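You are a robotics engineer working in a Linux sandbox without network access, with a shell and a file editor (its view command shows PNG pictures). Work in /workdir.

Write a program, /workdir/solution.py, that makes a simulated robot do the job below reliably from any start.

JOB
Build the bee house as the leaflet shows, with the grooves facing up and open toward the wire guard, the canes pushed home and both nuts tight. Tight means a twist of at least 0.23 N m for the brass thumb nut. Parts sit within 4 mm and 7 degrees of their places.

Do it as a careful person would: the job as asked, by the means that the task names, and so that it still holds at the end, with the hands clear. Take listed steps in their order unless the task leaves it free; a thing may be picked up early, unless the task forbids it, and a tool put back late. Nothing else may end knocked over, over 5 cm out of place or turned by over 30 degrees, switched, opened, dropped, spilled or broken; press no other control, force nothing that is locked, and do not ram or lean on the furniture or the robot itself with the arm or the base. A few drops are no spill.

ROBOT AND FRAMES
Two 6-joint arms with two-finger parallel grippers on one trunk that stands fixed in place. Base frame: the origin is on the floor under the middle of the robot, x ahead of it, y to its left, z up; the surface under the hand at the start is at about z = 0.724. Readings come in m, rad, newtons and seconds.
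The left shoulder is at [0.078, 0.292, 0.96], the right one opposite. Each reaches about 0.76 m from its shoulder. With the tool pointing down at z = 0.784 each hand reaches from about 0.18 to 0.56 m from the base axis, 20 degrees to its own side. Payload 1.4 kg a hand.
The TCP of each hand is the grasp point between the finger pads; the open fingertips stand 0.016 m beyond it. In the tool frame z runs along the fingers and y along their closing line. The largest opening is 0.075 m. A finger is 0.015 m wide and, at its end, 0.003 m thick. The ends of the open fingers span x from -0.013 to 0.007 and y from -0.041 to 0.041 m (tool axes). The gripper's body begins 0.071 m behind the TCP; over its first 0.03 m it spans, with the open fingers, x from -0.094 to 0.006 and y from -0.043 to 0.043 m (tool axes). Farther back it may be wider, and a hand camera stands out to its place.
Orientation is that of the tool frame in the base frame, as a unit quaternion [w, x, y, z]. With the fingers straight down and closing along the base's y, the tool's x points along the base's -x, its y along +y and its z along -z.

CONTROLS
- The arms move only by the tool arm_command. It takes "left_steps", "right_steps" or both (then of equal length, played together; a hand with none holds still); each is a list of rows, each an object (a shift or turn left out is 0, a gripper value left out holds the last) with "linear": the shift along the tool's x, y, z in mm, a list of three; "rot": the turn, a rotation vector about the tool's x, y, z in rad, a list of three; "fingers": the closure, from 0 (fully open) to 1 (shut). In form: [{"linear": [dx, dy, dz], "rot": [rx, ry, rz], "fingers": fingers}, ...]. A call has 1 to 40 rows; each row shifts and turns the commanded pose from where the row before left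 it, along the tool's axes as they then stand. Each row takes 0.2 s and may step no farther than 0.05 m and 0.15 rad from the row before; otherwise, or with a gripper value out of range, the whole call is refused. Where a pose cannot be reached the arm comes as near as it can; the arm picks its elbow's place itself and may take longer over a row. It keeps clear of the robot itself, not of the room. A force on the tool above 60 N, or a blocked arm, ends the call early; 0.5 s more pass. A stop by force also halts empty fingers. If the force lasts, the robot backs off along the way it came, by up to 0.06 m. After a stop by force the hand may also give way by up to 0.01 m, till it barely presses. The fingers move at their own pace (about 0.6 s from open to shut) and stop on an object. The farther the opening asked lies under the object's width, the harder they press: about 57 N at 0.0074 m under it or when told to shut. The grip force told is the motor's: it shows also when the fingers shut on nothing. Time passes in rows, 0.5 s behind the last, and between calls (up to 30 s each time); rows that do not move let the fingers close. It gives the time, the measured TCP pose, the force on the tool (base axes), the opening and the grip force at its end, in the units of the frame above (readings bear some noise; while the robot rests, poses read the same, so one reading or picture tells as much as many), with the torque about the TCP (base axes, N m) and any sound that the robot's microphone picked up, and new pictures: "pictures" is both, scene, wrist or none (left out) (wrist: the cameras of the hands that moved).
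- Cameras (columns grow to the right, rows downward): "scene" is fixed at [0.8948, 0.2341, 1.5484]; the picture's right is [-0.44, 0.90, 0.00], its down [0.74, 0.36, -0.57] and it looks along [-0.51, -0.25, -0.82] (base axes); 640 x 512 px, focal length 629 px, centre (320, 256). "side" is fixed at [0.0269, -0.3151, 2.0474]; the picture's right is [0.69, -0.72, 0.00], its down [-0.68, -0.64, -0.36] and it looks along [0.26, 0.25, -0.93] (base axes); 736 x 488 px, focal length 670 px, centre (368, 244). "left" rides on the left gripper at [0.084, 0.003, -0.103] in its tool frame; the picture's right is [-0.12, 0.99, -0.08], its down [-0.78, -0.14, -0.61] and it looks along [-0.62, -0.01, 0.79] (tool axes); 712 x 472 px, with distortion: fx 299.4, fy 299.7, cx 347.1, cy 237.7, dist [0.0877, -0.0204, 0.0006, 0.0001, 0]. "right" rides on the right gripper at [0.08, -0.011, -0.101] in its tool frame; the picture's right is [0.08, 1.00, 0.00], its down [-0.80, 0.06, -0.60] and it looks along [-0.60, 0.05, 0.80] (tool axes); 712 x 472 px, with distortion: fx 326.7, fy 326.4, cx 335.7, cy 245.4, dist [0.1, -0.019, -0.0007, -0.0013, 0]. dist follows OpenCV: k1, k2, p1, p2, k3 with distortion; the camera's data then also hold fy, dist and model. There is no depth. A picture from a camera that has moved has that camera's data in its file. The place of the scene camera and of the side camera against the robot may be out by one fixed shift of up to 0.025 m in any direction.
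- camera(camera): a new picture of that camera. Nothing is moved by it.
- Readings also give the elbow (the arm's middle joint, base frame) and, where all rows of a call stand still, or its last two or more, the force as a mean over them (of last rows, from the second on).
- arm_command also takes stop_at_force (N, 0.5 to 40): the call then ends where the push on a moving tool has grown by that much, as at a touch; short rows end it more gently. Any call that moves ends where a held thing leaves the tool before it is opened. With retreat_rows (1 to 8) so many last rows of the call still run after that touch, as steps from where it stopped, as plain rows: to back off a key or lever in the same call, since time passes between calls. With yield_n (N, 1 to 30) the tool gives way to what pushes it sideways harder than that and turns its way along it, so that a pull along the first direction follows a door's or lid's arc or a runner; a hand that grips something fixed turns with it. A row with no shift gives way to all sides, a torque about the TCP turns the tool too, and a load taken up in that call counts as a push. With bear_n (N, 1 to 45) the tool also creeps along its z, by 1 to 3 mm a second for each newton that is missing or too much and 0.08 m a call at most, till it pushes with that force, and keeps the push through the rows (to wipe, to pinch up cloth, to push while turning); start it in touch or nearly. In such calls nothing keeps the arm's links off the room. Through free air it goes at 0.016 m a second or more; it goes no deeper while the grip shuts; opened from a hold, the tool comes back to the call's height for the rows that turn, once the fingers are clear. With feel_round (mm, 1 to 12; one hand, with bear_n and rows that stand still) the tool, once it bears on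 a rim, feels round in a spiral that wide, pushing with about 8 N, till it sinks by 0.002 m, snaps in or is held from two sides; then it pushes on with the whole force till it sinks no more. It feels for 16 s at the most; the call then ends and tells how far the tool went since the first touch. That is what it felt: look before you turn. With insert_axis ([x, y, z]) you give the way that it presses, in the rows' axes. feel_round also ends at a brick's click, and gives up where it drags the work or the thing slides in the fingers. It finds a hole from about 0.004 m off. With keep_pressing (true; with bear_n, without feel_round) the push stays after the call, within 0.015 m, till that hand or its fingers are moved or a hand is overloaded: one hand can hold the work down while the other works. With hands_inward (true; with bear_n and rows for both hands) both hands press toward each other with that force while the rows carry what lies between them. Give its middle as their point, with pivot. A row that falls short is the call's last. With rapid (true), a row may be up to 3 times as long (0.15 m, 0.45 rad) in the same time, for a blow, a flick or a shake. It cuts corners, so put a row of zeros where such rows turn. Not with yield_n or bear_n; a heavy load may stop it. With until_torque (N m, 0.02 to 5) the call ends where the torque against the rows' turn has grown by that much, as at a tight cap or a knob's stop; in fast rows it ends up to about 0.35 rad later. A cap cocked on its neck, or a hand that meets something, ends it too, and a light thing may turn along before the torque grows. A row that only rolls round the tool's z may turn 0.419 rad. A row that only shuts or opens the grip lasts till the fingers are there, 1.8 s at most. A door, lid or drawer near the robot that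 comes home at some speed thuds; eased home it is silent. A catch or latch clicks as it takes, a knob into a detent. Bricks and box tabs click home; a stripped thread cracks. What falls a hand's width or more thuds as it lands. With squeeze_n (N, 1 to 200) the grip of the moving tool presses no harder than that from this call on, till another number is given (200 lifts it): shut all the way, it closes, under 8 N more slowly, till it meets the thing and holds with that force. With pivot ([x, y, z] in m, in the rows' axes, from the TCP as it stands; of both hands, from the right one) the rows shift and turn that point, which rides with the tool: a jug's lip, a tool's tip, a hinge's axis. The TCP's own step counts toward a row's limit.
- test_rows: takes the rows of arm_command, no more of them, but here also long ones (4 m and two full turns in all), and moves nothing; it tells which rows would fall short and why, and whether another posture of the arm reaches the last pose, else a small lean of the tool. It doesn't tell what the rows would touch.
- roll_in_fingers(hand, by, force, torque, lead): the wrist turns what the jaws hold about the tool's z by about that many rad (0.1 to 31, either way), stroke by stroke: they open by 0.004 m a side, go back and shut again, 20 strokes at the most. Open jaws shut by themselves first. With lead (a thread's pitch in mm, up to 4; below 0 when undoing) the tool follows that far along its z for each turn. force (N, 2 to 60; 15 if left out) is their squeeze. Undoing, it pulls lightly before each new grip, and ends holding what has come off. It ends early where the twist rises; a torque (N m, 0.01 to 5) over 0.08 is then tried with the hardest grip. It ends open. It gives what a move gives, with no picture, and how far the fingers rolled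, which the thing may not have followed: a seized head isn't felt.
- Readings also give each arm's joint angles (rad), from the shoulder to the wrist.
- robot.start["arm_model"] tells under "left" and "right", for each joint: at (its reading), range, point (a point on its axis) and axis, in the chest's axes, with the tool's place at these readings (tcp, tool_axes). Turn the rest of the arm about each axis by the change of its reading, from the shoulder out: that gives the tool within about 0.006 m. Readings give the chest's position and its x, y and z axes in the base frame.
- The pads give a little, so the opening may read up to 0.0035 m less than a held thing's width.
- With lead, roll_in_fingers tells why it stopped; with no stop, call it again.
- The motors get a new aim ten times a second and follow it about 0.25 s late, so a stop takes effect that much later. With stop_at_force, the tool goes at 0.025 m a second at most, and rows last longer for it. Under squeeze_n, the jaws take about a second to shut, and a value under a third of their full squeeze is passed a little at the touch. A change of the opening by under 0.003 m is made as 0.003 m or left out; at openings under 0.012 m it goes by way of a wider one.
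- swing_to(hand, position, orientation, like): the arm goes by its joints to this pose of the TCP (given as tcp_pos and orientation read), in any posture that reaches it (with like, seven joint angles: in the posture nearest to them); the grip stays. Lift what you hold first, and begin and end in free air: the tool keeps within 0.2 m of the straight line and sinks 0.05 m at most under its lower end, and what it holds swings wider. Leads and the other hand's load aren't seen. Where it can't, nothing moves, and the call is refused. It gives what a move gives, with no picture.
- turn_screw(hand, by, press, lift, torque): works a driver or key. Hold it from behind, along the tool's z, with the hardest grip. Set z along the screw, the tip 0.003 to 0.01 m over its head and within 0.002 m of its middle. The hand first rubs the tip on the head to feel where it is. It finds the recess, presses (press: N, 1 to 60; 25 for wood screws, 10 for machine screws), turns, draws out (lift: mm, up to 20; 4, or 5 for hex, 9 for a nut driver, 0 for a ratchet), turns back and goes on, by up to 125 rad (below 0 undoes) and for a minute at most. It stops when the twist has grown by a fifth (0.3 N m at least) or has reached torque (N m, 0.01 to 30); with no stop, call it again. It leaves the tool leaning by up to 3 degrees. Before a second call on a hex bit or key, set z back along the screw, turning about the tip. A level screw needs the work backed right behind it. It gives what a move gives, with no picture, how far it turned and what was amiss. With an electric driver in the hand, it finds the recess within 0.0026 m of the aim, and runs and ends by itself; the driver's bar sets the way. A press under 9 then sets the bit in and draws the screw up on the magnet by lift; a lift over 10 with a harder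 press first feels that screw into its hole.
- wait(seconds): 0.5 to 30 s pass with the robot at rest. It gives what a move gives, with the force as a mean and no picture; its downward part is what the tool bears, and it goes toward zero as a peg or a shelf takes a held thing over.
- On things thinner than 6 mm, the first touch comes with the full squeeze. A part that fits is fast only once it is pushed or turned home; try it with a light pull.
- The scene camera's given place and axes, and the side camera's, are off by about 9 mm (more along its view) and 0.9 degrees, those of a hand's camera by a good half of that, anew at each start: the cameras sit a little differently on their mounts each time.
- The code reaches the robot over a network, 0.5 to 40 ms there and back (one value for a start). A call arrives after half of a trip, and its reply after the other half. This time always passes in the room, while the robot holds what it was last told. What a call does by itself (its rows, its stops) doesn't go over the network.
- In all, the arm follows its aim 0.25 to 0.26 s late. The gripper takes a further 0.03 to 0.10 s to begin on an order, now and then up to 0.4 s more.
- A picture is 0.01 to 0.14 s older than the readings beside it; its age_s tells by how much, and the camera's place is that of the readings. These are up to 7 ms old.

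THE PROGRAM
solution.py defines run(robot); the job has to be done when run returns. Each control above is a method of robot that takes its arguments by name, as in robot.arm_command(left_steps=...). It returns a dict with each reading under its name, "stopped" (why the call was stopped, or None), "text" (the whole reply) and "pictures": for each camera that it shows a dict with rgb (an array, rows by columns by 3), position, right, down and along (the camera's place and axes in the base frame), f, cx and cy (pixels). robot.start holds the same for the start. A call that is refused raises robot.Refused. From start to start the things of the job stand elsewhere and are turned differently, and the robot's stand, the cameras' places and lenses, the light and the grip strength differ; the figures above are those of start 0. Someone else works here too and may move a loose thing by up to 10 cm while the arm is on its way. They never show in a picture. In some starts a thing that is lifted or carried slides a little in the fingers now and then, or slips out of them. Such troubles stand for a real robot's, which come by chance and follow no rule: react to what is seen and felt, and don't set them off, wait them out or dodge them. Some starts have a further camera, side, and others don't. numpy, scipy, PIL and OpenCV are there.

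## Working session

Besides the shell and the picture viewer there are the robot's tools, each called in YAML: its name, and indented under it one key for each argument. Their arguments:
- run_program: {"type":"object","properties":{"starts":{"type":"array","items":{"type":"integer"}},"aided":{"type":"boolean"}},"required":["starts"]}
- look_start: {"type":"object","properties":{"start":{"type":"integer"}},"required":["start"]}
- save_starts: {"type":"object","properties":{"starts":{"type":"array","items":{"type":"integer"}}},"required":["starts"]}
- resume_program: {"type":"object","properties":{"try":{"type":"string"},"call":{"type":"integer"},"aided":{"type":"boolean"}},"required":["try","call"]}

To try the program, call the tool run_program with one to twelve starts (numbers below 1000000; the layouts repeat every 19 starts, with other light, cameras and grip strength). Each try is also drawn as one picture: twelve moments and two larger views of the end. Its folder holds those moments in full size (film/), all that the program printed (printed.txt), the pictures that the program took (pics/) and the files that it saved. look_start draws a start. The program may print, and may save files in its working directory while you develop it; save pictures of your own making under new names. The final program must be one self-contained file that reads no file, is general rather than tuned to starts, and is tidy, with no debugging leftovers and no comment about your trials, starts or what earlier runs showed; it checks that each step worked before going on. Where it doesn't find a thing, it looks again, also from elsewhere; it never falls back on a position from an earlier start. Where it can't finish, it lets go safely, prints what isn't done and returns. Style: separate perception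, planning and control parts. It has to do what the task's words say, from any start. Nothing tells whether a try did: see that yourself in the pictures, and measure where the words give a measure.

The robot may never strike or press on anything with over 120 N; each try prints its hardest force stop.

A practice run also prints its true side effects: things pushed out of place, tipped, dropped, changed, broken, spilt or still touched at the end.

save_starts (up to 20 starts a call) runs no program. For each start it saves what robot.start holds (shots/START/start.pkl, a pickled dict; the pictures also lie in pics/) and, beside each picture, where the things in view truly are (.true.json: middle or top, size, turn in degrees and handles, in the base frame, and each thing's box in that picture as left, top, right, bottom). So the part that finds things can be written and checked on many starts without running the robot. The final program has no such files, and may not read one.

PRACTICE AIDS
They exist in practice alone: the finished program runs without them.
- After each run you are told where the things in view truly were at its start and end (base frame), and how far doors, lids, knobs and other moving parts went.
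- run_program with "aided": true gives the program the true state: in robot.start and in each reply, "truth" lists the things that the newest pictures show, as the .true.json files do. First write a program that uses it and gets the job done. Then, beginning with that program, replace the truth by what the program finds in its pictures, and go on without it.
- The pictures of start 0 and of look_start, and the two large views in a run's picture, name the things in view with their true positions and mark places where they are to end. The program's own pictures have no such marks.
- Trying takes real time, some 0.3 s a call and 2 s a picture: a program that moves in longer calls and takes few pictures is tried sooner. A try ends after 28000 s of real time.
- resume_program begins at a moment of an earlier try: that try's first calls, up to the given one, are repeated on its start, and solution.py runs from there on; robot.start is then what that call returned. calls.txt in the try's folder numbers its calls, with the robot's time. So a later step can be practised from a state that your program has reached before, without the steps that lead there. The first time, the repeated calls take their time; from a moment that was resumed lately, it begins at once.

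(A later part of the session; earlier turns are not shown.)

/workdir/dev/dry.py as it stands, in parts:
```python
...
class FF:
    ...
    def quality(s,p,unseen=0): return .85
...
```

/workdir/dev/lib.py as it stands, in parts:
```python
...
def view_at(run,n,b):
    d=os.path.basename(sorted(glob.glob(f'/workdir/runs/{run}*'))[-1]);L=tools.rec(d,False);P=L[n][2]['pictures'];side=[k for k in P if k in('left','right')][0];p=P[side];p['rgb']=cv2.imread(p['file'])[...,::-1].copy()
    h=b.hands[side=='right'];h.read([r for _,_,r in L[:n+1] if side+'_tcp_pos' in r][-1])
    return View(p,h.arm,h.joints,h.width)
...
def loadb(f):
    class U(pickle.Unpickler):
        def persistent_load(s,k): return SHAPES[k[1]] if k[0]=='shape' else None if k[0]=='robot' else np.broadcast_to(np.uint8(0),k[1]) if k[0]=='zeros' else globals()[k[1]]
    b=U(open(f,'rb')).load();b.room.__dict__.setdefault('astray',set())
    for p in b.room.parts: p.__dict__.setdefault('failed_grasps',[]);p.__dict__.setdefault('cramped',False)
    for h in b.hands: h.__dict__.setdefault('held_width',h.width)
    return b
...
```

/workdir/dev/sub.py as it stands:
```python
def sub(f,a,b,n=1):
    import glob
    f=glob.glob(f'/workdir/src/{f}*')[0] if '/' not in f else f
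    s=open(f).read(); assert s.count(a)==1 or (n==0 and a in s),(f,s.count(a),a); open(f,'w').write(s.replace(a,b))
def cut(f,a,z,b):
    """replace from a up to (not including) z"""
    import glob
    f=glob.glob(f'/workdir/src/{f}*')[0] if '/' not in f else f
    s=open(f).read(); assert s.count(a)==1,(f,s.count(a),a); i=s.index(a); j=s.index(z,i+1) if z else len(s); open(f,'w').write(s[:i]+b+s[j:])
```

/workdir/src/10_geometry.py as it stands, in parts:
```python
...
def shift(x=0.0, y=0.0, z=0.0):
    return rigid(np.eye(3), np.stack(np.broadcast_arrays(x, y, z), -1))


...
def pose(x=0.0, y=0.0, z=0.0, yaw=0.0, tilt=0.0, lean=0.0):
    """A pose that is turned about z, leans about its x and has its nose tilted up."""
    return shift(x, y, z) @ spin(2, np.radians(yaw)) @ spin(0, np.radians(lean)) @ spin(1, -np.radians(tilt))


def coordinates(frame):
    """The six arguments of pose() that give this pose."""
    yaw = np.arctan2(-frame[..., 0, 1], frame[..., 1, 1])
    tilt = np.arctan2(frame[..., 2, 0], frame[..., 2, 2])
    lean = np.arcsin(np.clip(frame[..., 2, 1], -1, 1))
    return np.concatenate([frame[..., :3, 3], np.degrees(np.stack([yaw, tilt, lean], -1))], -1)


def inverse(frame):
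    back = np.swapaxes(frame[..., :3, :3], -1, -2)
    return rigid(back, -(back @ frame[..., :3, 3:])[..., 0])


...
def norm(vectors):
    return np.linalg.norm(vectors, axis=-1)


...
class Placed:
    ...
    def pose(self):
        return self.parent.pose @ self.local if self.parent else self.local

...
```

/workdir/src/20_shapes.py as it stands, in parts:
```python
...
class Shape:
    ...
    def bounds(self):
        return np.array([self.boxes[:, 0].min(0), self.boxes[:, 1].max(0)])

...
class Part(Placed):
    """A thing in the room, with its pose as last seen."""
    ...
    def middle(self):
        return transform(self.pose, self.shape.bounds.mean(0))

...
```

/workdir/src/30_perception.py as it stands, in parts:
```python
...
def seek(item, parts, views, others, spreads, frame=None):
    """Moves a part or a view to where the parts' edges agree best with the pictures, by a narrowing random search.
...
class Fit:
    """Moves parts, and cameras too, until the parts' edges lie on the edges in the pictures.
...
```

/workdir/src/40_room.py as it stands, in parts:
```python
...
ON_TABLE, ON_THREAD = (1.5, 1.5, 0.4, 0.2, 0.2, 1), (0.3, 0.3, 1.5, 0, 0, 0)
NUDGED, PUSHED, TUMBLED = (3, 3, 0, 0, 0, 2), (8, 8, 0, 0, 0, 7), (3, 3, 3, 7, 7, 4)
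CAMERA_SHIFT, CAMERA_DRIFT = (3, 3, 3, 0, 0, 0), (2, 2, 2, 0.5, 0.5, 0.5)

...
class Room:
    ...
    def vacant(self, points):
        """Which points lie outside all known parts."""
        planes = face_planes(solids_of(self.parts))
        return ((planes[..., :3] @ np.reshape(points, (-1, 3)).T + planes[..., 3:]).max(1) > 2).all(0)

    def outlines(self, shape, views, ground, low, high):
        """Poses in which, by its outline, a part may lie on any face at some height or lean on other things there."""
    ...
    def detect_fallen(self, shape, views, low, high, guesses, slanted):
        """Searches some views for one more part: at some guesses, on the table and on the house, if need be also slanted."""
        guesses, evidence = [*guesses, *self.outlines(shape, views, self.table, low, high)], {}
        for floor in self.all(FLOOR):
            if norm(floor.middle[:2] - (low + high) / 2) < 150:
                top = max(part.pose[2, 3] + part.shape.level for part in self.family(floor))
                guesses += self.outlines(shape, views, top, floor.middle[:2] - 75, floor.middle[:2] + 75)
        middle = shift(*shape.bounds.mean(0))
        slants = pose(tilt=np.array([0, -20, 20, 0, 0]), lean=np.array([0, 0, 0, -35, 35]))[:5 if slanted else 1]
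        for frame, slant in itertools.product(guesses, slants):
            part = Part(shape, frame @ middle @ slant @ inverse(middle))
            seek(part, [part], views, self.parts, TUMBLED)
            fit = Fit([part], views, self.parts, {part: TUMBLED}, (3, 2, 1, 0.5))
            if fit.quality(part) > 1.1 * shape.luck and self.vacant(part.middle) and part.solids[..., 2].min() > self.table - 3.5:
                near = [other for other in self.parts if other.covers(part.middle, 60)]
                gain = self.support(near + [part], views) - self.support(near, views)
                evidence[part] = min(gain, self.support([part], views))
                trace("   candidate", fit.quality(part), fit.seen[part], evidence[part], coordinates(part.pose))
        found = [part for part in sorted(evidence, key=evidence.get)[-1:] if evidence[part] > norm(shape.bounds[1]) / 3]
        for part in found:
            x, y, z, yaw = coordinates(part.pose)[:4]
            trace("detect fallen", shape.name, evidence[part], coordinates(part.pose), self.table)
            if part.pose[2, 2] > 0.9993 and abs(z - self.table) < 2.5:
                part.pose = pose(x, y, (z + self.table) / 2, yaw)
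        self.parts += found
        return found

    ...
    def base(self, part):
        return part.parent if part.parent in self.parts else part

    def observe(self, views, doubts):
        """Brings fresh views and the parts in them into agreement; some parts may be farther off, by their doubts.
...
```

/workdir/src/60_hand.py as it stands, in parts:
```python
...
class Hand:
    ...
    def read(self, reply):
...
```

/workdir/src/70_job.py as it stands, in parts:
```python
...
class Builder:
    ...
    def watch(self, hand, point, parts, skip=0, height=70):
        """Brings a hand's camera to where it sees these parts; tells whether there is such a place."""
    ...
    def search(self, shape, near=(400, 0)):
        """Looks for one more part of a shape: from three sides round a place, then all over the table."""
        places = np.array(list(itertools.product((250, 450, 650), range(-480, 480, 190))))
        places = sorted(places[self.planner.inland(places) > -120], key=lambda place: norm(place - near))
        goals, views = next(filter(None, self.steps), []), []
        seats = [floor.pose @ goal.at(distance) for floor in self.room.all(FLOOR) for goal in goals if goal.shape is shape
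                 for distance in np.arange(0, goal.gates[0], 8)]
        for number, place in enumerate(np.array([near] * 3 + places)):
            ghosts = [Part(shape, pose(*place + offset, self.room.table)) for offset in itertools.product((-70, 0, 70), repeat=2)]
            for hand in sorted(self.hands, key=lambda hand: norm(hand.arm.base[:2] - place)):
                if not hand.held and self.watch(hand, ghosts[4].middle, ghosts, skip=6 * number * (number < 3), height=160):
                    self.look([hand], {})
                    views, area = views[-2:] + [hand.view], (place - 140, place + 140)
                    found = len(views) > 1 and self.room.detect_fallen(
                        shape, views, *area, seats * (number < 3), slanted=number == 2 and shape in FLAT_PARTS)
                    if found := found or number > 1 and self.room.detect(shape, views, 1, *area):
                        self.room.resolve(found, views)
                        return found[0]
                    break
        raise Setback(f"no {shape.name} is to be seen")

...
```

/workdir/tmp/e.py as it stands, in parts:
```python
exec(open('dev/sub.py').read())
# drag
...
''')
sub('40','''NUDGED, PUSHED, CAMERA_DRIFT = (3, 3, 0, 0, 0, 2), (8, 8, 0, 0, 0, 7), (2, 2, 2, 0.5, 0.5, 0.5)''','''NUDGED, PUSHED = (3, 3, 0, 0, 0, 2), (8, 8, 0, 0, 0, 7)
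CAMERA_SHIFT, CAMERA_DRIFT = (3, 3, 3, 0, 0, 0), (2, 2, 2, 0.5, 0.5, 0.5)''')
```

View /workdir/tmp/a.png

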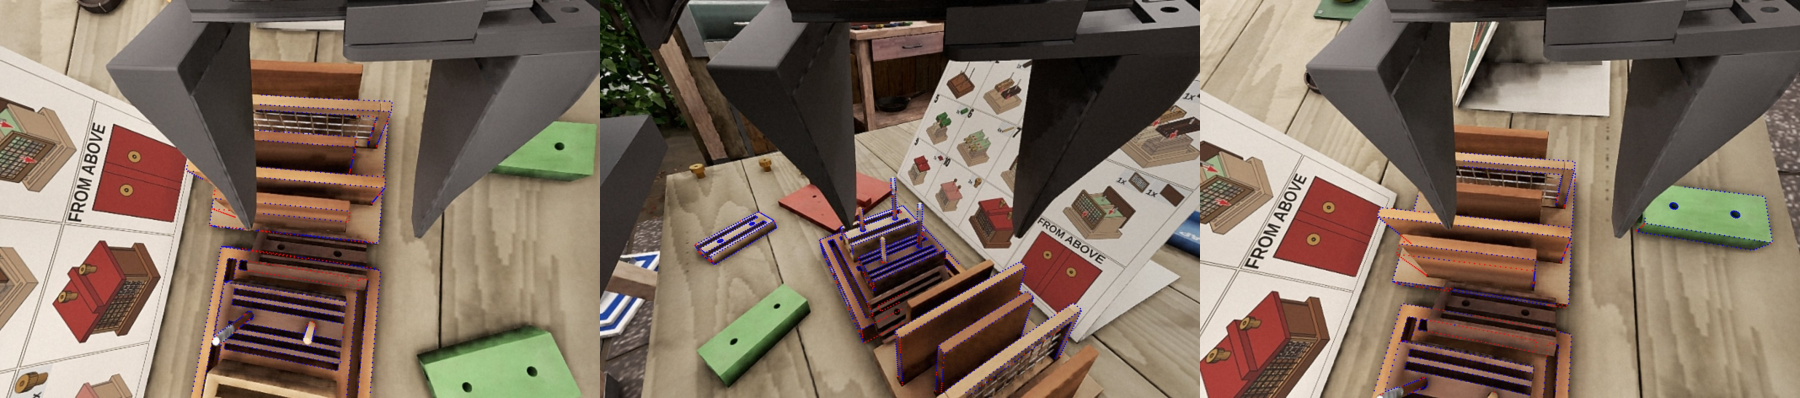

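```bash
cd /workdir && nproc; ./tr 071_start178 | grep SETB | cut -d' ' -f1 | xargs; cat > tmp/d178.py <<'E'
exec(open('dev/lib.py').read())
b=loadb('runs/069_start178/state93.pkl');R=b.room
part=[h.held for h in b.hands if h.held][0];near=part.middle[:2];R.parts.remove(part);V=[];shape=part.shape
n0=int(sys.argv[1])
if n0: near=np.array([400.,0])
for n in (n0+1,n0+2,n0+3): v=view_at('071_start178',n,b);R.observe([v],{});V.append(v)
true=Part(shape,pose(444.05,-71.,750.16,-173.02,-0.86,-40.98))
G=list(R.outlines(shape,V,R.table,near-140,near+140))
G=[f for f in G if norm(Part(shape,f).middle-true.middle)<35]
print(n0,len(G),[np.round(Part(shape,f).middle-true.middle).tolist() for f in G[::2]][:6])
m=shift(*shape.bounds.mean(0))
for name,sp,piv in (('base',TUMBLED,0),('mid',TUMBLED,1),('wide',(4,5,5,14,5,4),1),('wide2',(5,7,7,12,3,3),1)):
    hit=0
    for f in G:
        for a in (-35,35):
            p=Part(shape,f@m@pose(lean=a)@inverse(m));seek(p,[p],V,R.parts,sp,p.pose@m if piv else None);Fit([p],V,R.parts,{p:TUMBLED},(3,2,1,.5))
            hit+=norm(p.middle-true.middle)<2 and p.pose[:3,2]@true.pose[:3,2]>.99
    print(' ',name,hit,end='')
print()
E
for n in 0 $(./tr 071_start178 | grep SETB | cut -d' ' -f1 | head -2); do (OMP_NUM_THREADS=1 ./py tmp/d178.py $n > tmp/o_$n.txt 2>&1 &) ; done; sleep 75; cat tmp/o_*.txt; rm tmp/o_*.txt
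```

```text
2
16 34 54 72 92
0 12 [[-1.0, -7.0, -11.0], [-1.0, -1.0, -3.0], [13.0, -6.0, -11.0], [-8.0, -9.0, -12.0], [-8.0, -9.0, -12.0], [4.0, -1.0, -27.0]]
  base 2  mid 2  wide 5  wide2 5
16 28 [[-2.0, -7.0, -19.0], [4.0, -7.0, -11.0], [9.0, -5.0, -27.0], [-2.0, -7.0, -19.0], [4.0, -7.0, -11.0], [9.0, -5.0, -27.0]]
  base 1  mid 1  wide 2  wide2 3
34 28 [[4.0, 16.0, -3.0], [28.0, 19.0, -3.0], [-3.0, 23.0, -3.0], [19.0, 26.0, -3.0], [-12.0, 14.0, -3.0], [10.0, 25.0, -3.0]]
  base 0  mid 0  wide 0  wide2 2
```

```bash
cd /workdir && cat > tmp/ed.py <<'E'
exec(open('dev/sub.py').read())
sub('40','''            seek(part, [part], views, self.parts, TUMBLED)
''','''            seek(part, [part], views, self.parts, WEDGED if slanted else TUMBLED, frame @ middle)
''')
sub('40','''NUDGED, PUSHED, TUMBLED = (3, 3, 0, 0, 0, 2), (8, 8, 0, 0, 0, 7), (3, 3, 3, 7, 7, 4)
''','''NUDGED, PUSHED = (3, 3, 0, 0, 0, 2), (8, 8, 0, 0, 0, 7)
TUMBLED, WEDGED = (3, 3, 3, 7, 7, 4), (5, 6, 6, 12, 5, 3)
''')
sub('70','''                if not hand.held and self.watch(hand, ghosts[4].middle, ghosts, skip=6 * number * (number < 3), height=160):
''','''                if not hand.held and self.watch(hand, ghosts[4].middle, ghosts, skip, height=160):
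''')
sub('70','''            for hand in sorted(self.hands, key=lambda hand: norm(hand.arm.base[:2] - place)):
''','''            skip = 6 * number * (number < 3) + self.planner.setbacks % 4
            for hand in sorted(self.hands, key=lambda hand: norm(hand.arm.base[:2] - place)):
''')
E
python3 tmp/ed.py; ./mk e19
```

```text
2537 solution.py
```

resume_program:
  try: "069_start178"
  call: 93

```text
start 178: the program ran to its end; ended at 1133 s after 87 calls; force stops 0; side effects: none; picture: runs/072_start178/film.png
truly, at the start (base frame, m): bee house floor middle [0.452, 0.001, 0.784], turned -86.0 degrees; pale nest tray middle [0.266, 0.355, 0.729], turned 53.0 degrees; pale nest tray middle [0.293, 0.076, 0.729], turned -110.0 degrees; pale nest tray middle [0.26, 0.168, 0.729], turned -61.0 degrees; dark nest tray middle [0.257, 0.255, 0.729], turned -87.0 degrees; dark nest tray middle [0.282, -0.344, 0.729], turned 157.0 degrees; dark nest tray middle [0.279, -0.109, 0.729], turned -61.0 degrees; cane block middle [0.283, -0.224, 0.733], turned 92.0 degrees; cane block middle [0.283, -0.026, 0.733], turned 120.0 degrees; bamboo cane middle [0.42, 0.433, 0.733], turned -84.0 degrees; bamboo cane middle [0.423, 0.403, 0.733], turned -84.0 degrees; bamboo cane middle [0.426, 0.37, 0.733], turned -84.0 degrees; bamboo cane middle [0.429, 0.338, 0.733], turned -84.0 degrees; short wall middle [0.471, -0.114, 0.772], turned 6.0 degrees; long wall middle [0.474, -0.141, 0.772], turned 6.0 degrees; short wall middle [0.477, -0.169, 0.772], turned 6.0 degrees
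truly, at the end (base frame, m): bee house floor middle [0.452, 0.001, 0.784], turned -86.0 degrees; pale nest tray middle [0.453, 0.035, 0.771], turned -86.0 degrees; pale nest tray middle [0.453, 0.035, 0.755], turned -86.0 degrees; pale nest tray middle [0.26, 0.168, 0.729], turned -61.0 degrees; dark nest tray middle [0.448, -0.086, 0.755], turned -84.0 degrees; dark nest tray middle [0.458, -0.033, 0.755], turned -86.0 degrees; dark nest tray middle [0.458, -0.033, 0.771], turned -86.0 degrees; cane block middle [0.283, -0.224, 0.733], turned 92.0 degrees; cane block middle [0.283, -0.026, 0.733], turned 120.0 degrees; bamboo cane middle [0.42, 0.433, 0.733], turned -84.0 degrees; bamboo cane middle [0.423, 0.403, 0.733], turned -84.0 degrees; bamboo cane middle [0.426, 0.37, 0.733], turned -84.0 degrees; bamboo cane middle [0.429, 0.338, 0.733], turned -84.0 degrees; short wall middle [0.472, -0.118, 0.772], turned 6.0 degrees; long wall middle [0.474, -0.141, 0.772], turned 6.0 degrees; short wall middle [0.477, -0.169, 0.772], turned 6.0 degrees
Stopped no dark tray is to be seen
real 1010 in calls 519 calls 88
```

resume_program:
  try: "067_start166"
  call: 358

```text
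start 166: the program ran to its end; ended at 1247 s after 86 calls; force stops 0; side effects: none; picture: runs/073_start166/film.png
truly, at the start (base frame, m): bee house floor middle [0.434, -0.005, 0.777], turned -79.0 degrees; pale nest tray middle [0.303, 0.042, 0.722], turned -164.0 degrees; pale nest tray middle [0.242, 0.256, 0.722], turned -86.0 degrees; pale nest tray middle [0.286, -0.147, 0.722], turned -84.0 degrees; dark nest tray middle [0.244, 0.16, 0.722], turned -84.0 degrees; dark nest tray middle [0.263, -0.345, 0.722], turned 168.0 degrees; dark nest tray middle [0.32, -0.211, 0.722], turned 97.0 degrees; cane block middle [0.252, 0.332, 0.726], turned -80.0 degrees; cane block middle [0.296, -0.062, 0.726], turned -66.0 degrees; bamboo cane middle [0.451, 0.415, 0.726], turned -88.0 degrees; bamboo cane middle [0.452, 0.385, 0.726], turned -88.0 degrees; bamboo cane middle [0.453, 0.351, 0.726], turned -88.0 degrees; bamboo cane middle [0.446, 0.32, 0.726], turned -88.0 degrees; short wall middle [0.465, -0.134, 0.765], turned 2.0 degrees; long wall middle [0.466, -0.162, 0.765], turned 2.0 degrees; short wall middle [0.466, -0.19, 0.765], turned 2.0 degrees
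truly, at the end (base frame, m): bee house floor middle [0.379, -0.008, 0.777], turned -88.0 degrees; pale nest tray middle [0.382, 0.026, 0.748], turned -88.0 degrees; pale nest tray middle [0.381, 0.027, 0.78], turned -90.0 degrees; pale nest tray middle [0.382, 0.027, 0.764], turned -88.0 degrees; dark nest tray middle [0.384, -0.043, 0.764], turned -88.0 degrees; dark nest tray middle [0.383, -0.042, 0.748], turned -88.0 degrees; cane block middle [0.381, 0.027, 0.8], turned -89.0 degrees; cane block middle [0.384, -0.042, 0.8], turned -88.0 degrees; bamboo cane middle [0.377, -0.029, 0.799], turned -88.0 degrees; bamboo cane middle [0.376, 0.015, 0.799], turned -90.0 degrees; bamboo cane middle [0.375, 0.039, 0.799], turned -90.0 degrees; bamboo cane middle [0.378, -0.054, 0.799], turned -88.0 degrees; short wall middle [0.385, -0.077, 0.771], turned 2.0 degrees; long wall middle [0.44, -0.006, 0.771], turned 92.0 degrees; short wall middle [0.381, 0.061, 0.771], turned 2.0 degrees; wire guard middle [0.318, -0.009, 0.771], turned 92.0 degrees
done
real 354 in calls 338 calls 87
```

resume_program:
  try: "067_start169"
  call: 272

```text
start 169: the program ran to its end; ended at 845 s after 11 calls; force stops 0; side effects: none; picture: runs/074_start169/film.png
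truly, at the start (base frame, m): bee house floor middle [0.477, -0.052, 0.787], turned -106.0 degrees; pale nest tray middle [0.244, -0.427, 0.732], turned -8.0 degrees; pale nest tray middle [0.333, 0.303, 0.732], turned 69.0 degrees; pale nest tray middle [0.321, 0.19, 0.732], turned 80.0 degrees; dark nest tray middle [0.256, -0.186, 0.732], turned 90.0 degrees; dark nest tray middle [0.282, 0.032, 0.732], turned -68.0 degrees; dark nest tray middle [0.311, -0.08, 0.732], turned -80.0 degrees; cane block middle [0.307, 0.115, 0.736], turned 85.0 degrees; cane block middle [0.236, -0.302, 0.736], turned -156.0 degrees; bamboo cane middle [0.53, 0.362, 0.735], turned -98.0 degrees; bamboo cane middle [0.526, 0.332, 0.735], turned -98.0 degrees; bamboo cane middle [0.521, 0.299, 0.735], turned -98.0 degrees; bamboo cane middle [0.502, 0.27, 0.735], turned -99.0 degrees; short wall middle [0.451, -0.181, 0.775], turned -8.0 degrees; long wall middle [0.447, -0.209, 0.775], turned -8.0 degrees; short wall middle [0.444, -0.237, 0.775], turned -8.0 degrees
truly, at the end (base frame, m): bee house floor middle [0.371, -0.018, 0.787], turned -89.0 degrees; pale nest tray middle [0.374, 0.017, 0.79], turned -91.0 degrees; pale nest tray middle [0.375, 0.017, 0.758], turned -88.0 degrees; pale nest tray middle [0.375, 0.017, 0.774], turned -89.0 degrees; dark nest tray middle [0.375, -0.052, 0.79], turned -88.0 degrees; dark nest tray middle [0.376, -0.053, 0.774], turned -89.0 degrees; dark nest tray middle [0.376, -0.052, 0.758], turned -89.0 degrees; cane block middle [0.376, -0.052, 0.81], turned -88.0 degrees; cane block middle [0.374, 0.017, 0.81], turned -90.0 degrees; bamboo cane middle [0.369, -0.04, 0.809], turned -87.0 degrees; bamboo cane middle [0.37, -0.065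, 0.809], turned -88.0 degrees; bamboo cane middle [0.368, 0.029, 0.809], turned -90.0 degrees; bamboo cane middle [0.368, 0.004, 0.809], turned -90.0 degrees; short wall middle [0.375, -0.018, 0.781], turned 1.0 degrees; long wall middle [0.446, -0.213, 0.775], turned -8.0 degrees; short wall middle [0.374, 0.051, 0.781], turned 1.0 degrees
done
real 60 in calls 58 calls 12
```

```bash
cd /workdir; ./tr 073_start166 | grep "SETB\|slid\|right[i]\|detect f\|PLAN\|width\|fed\|placed" | cut -c1-110; ./tr 072_start178 | grep "candid" | head -5; cat > tmp/d178.py <<'E'
exec(open('dev/lib.py').read())
b=loadb('runs/069_start178/state93.pkl');R=b.room
part=[h.held for h in b.hands if h.held][0];near=part.middle[:2];R.parts.remove(part);V=[];shape=part.shape
for n in (1,2,3): v=view_at('072_start178',n,b);R.observe([v],{});V.append(v)
true=Part(shape,pose(444.05,-71.,750.16,-173.02,-0.86,-40.98))
f=Fit([true],V,R.parts,{true:TUMBLED},(3,2,1,.5));print(f.quality(true),coordinates(true.pose),R.vacant(true.middle),near)
VERBOSE=True
R.detect_fallen(shape,V,near-140,near+140,[],True)
E
./py tmp/d178.py | cut -c1-150
```

```text
0 righting nut 1 9.18 False
4    width 21.40
9 righting nut 2 0.59 True
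12    width 21.40
17 PLAN nut left 0.31 [269.0 200.3 -121.9] [0.00 60.0 0.00]
20    width 21.40
27    fed 0 6.61 [-0.69 0.21 0.00] [1.4 0.40 4.6]
32    fed 1 6.54 [-0.41 -1.0 0.00] [0.30 0.90 2.9]
35    fed 2 5.86 [1.0 -0.75 0.00] [0.90 0.60 -0.80]
38    fed 3 6.85 [0.23 -1.1 0.00] [1.2 -0.90 4.0]
43    fed 4 7.17 [-0.67 -1.6 0.00] [-0.10 -1.1 2.4]
46    fed 5 6.85 [0.63 -2.1 0.00] [0.90 0.10 4.0]
49    fed 6 6.42 [0.43 0.34 0.00] [0.70 0.50 0.50]
54    fed 7 6.68 [0.10 -2.2 0.00] [1.6 -1.7 1.7]
57    fed 8 6.87 [1.6 -2.2 0.00] [2.4 -1.5 0.60]
60    fed 9 6.03 [0.07 -0.14 0.00] [0.50 -0.80 0.40]
65    fed 10 6.67 [0.95 -2.4 0.00] [0.80 -0.90 4.5]
68    fed 11 6.91 [0.78 -0.05 0.00] [0.70 0.50 1.9]
71    fed 12 6.71 [-0.90 -1.6 0.00] [-0.40 -0.20 -0.80]
76    fed 13 7.15 [3.8 -0.89 0.00] [0.40 -0.20 1.8]
79    fed 14 6.63 [-2.1 0.67 0.00] [-0.40 0.50 1.6]
82    fed 15 1.22 [-0.18 -0.57 0.00] [2.1 -0.50 1.6]
86    placed 0.81 [0.40 0.47 -0.30 0.01 -0.41 -0.46]
26    candidate 0.69 45.00 5.12 [487.6 -207.2 744.8 -78.0 85.1 -87.3]
31    candidate 0.75 76.00 15.15 [382.8 -465.5 747.4 92.1 175.0 84.9]
31    candidate 0.69 88.59 11.16 [384.2 -477.2 748.1 90.1 173.1 84.9]
31    candidate 0.68 46.00 6.80 [384.3 -468.1 745.5 -75.9 173.1 -82.7]
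49    candidate 0.68 95.70 11.04 [393.9 -550.6 746.7 80.0 162.9 84.2]
0.7385537028348643 [ 443.99  -70.51  750.75 -171.78   -2.59  -42.02] [ True] [445.97 -42.64]
   candidate 0.8145972382154856 841.9872394420215 118.30192504105207 [443.8  -70.56 750.77   7.78   1.85  42.03]
   candidate 0.8633079492364005 841.2387489962682 233.58688544344142 [443.92 -71.02 750.21   6.82   0.56  40.99]
   candidate 0.8651897475846685 842.2566733884645 230.25257798036967 [443.98 -71.13 750.2    6.88   0.67  40.89]
   candidate 0.8650850868245159 841.2584799246538 229.63526381576662 [444.   -71.15 750.2    6.88   0.68  40.89]
   candidate 0.674730759296519 39.81412715837905 1.649498041678953 [ 476.58 -176.86  745.56 -172.77    2.57  -11.02]
   candidate 0.7815743464333788 837.17376368139 157.97634051060436 [ 444.07  -71.14  750.2  -173.08   -0.76  -40.87]
   candidate 0.7830978964709432 837.1712720088885 157.82053926885436 [ 444.08  -71.15  750.19 -173.03   -0.83  -40.88]
   candidate 0.6734129771184483 136.7112263660564 12.954424661133757 [442.48 -89.74 744.69 -78.08  95.4   87.59]
   candidate 0.7019651310577273 268.28044438213254 45.58271912451002 [ 445.25  -81.66  760.08 -171.72  177.23  -41.16]
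   candidate 0.7828328195848514 837.1734749395507 157.53027972103553 [ 444.07  -71.16  750.17 -173.06   -0.78  -40.87]
detect fallen dark tray 233.58688544344142 [443.92 -71.02 750.21   6.82   0.56  40.99] 721.2849143662237
```

```bash
cd /workdir && wc -l src/* && cat mk && cat dry && cat sm
```

```text
   220 src/10_geometry.py
   326 src/20_shapes.py
   298 src/30_perception.py
   138 src/35_calibration.py
   273 src/40_room.py
   584 src/50_planning.py
   109 src/60_hand.py
   519 src/70_job.py
  2467 total
#!/bin/bash
cd /workdir; if [ -z "$1" ]; then cat src/*.py | grep -v -E '^\s*(trace|trace_look|save)\(' > solution.py; else (cat src/*.py | sed 's/^def run(robot)/def main(robot)/'; cat dev/rec.py dev/$1.py) > solution.py; fi; python3 -m py_compile solution.py && wc -l solution.py
#!/bin/bash
cd /workdir; export OMP_NUM_THREADS=1 OPENBLAS_NUM_THREADS=1
echo "$@" | tr ' ' '\n' | xargs -P2 -n1 ./py dev/dry.py > tmp/dry.txt 2>&1; sort -n tmp/dry.txt | uniq | cut -c1-260 | tail -40
#!/usr/bin/env python3
# compact summary of traces: sm RUNPREFIX
import sys,glob,re
for d in sorted(glob.glob(f'/workdir/runs/{sys.argv[1]}*')):
    out=[];L=open(d+'/trace.txt').read().split('\n');turns=0
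    for i,l in enumerate(L):
        w=l.split()
        if len(w)<2: continue
        if w[1]=='PLAN':
            s=[k for k,x in enumerate(w) if x in('left','right')][0];c=float(w[s+1])
            out.append(f"| {w[0]}:{''.join(x[0] for x in w[2:s]).upper()}{w[s][0]}"+(f'({c:.0f})' if c>5 else ''))
        elif w[1]=='fed':
            if w[2]=='0': out.append('f1')
            else: out[-1]='f'+str(int(w[2])+1)
        elif w[1]=='pushed': out.append('P')
        elif w[1]=='stroke': out.append(f'| {w[0]}:drag')
        elif w[1]=='slide': out.append(w[2])
        elif w[1]=='nut': turns+=1
        elif w[1]=='turned' and w[2]=='True' and 'turned' not in L[i+1]: out.append(f'{w[0]}:N{turns}={w[4]}');turns=0
        elif w[1]=='SETBACK': out.append('\n   !!'+l.replace('SETBACK ',''))
        elif w[1]=='Traceback': out.append('\n'+'\n'.join(L[i:]));break
    print(d.split('/')[-1],' '.join(out))
```

```bash
cd /workdir && ./mk full
```

```text
2532 solution.py
```

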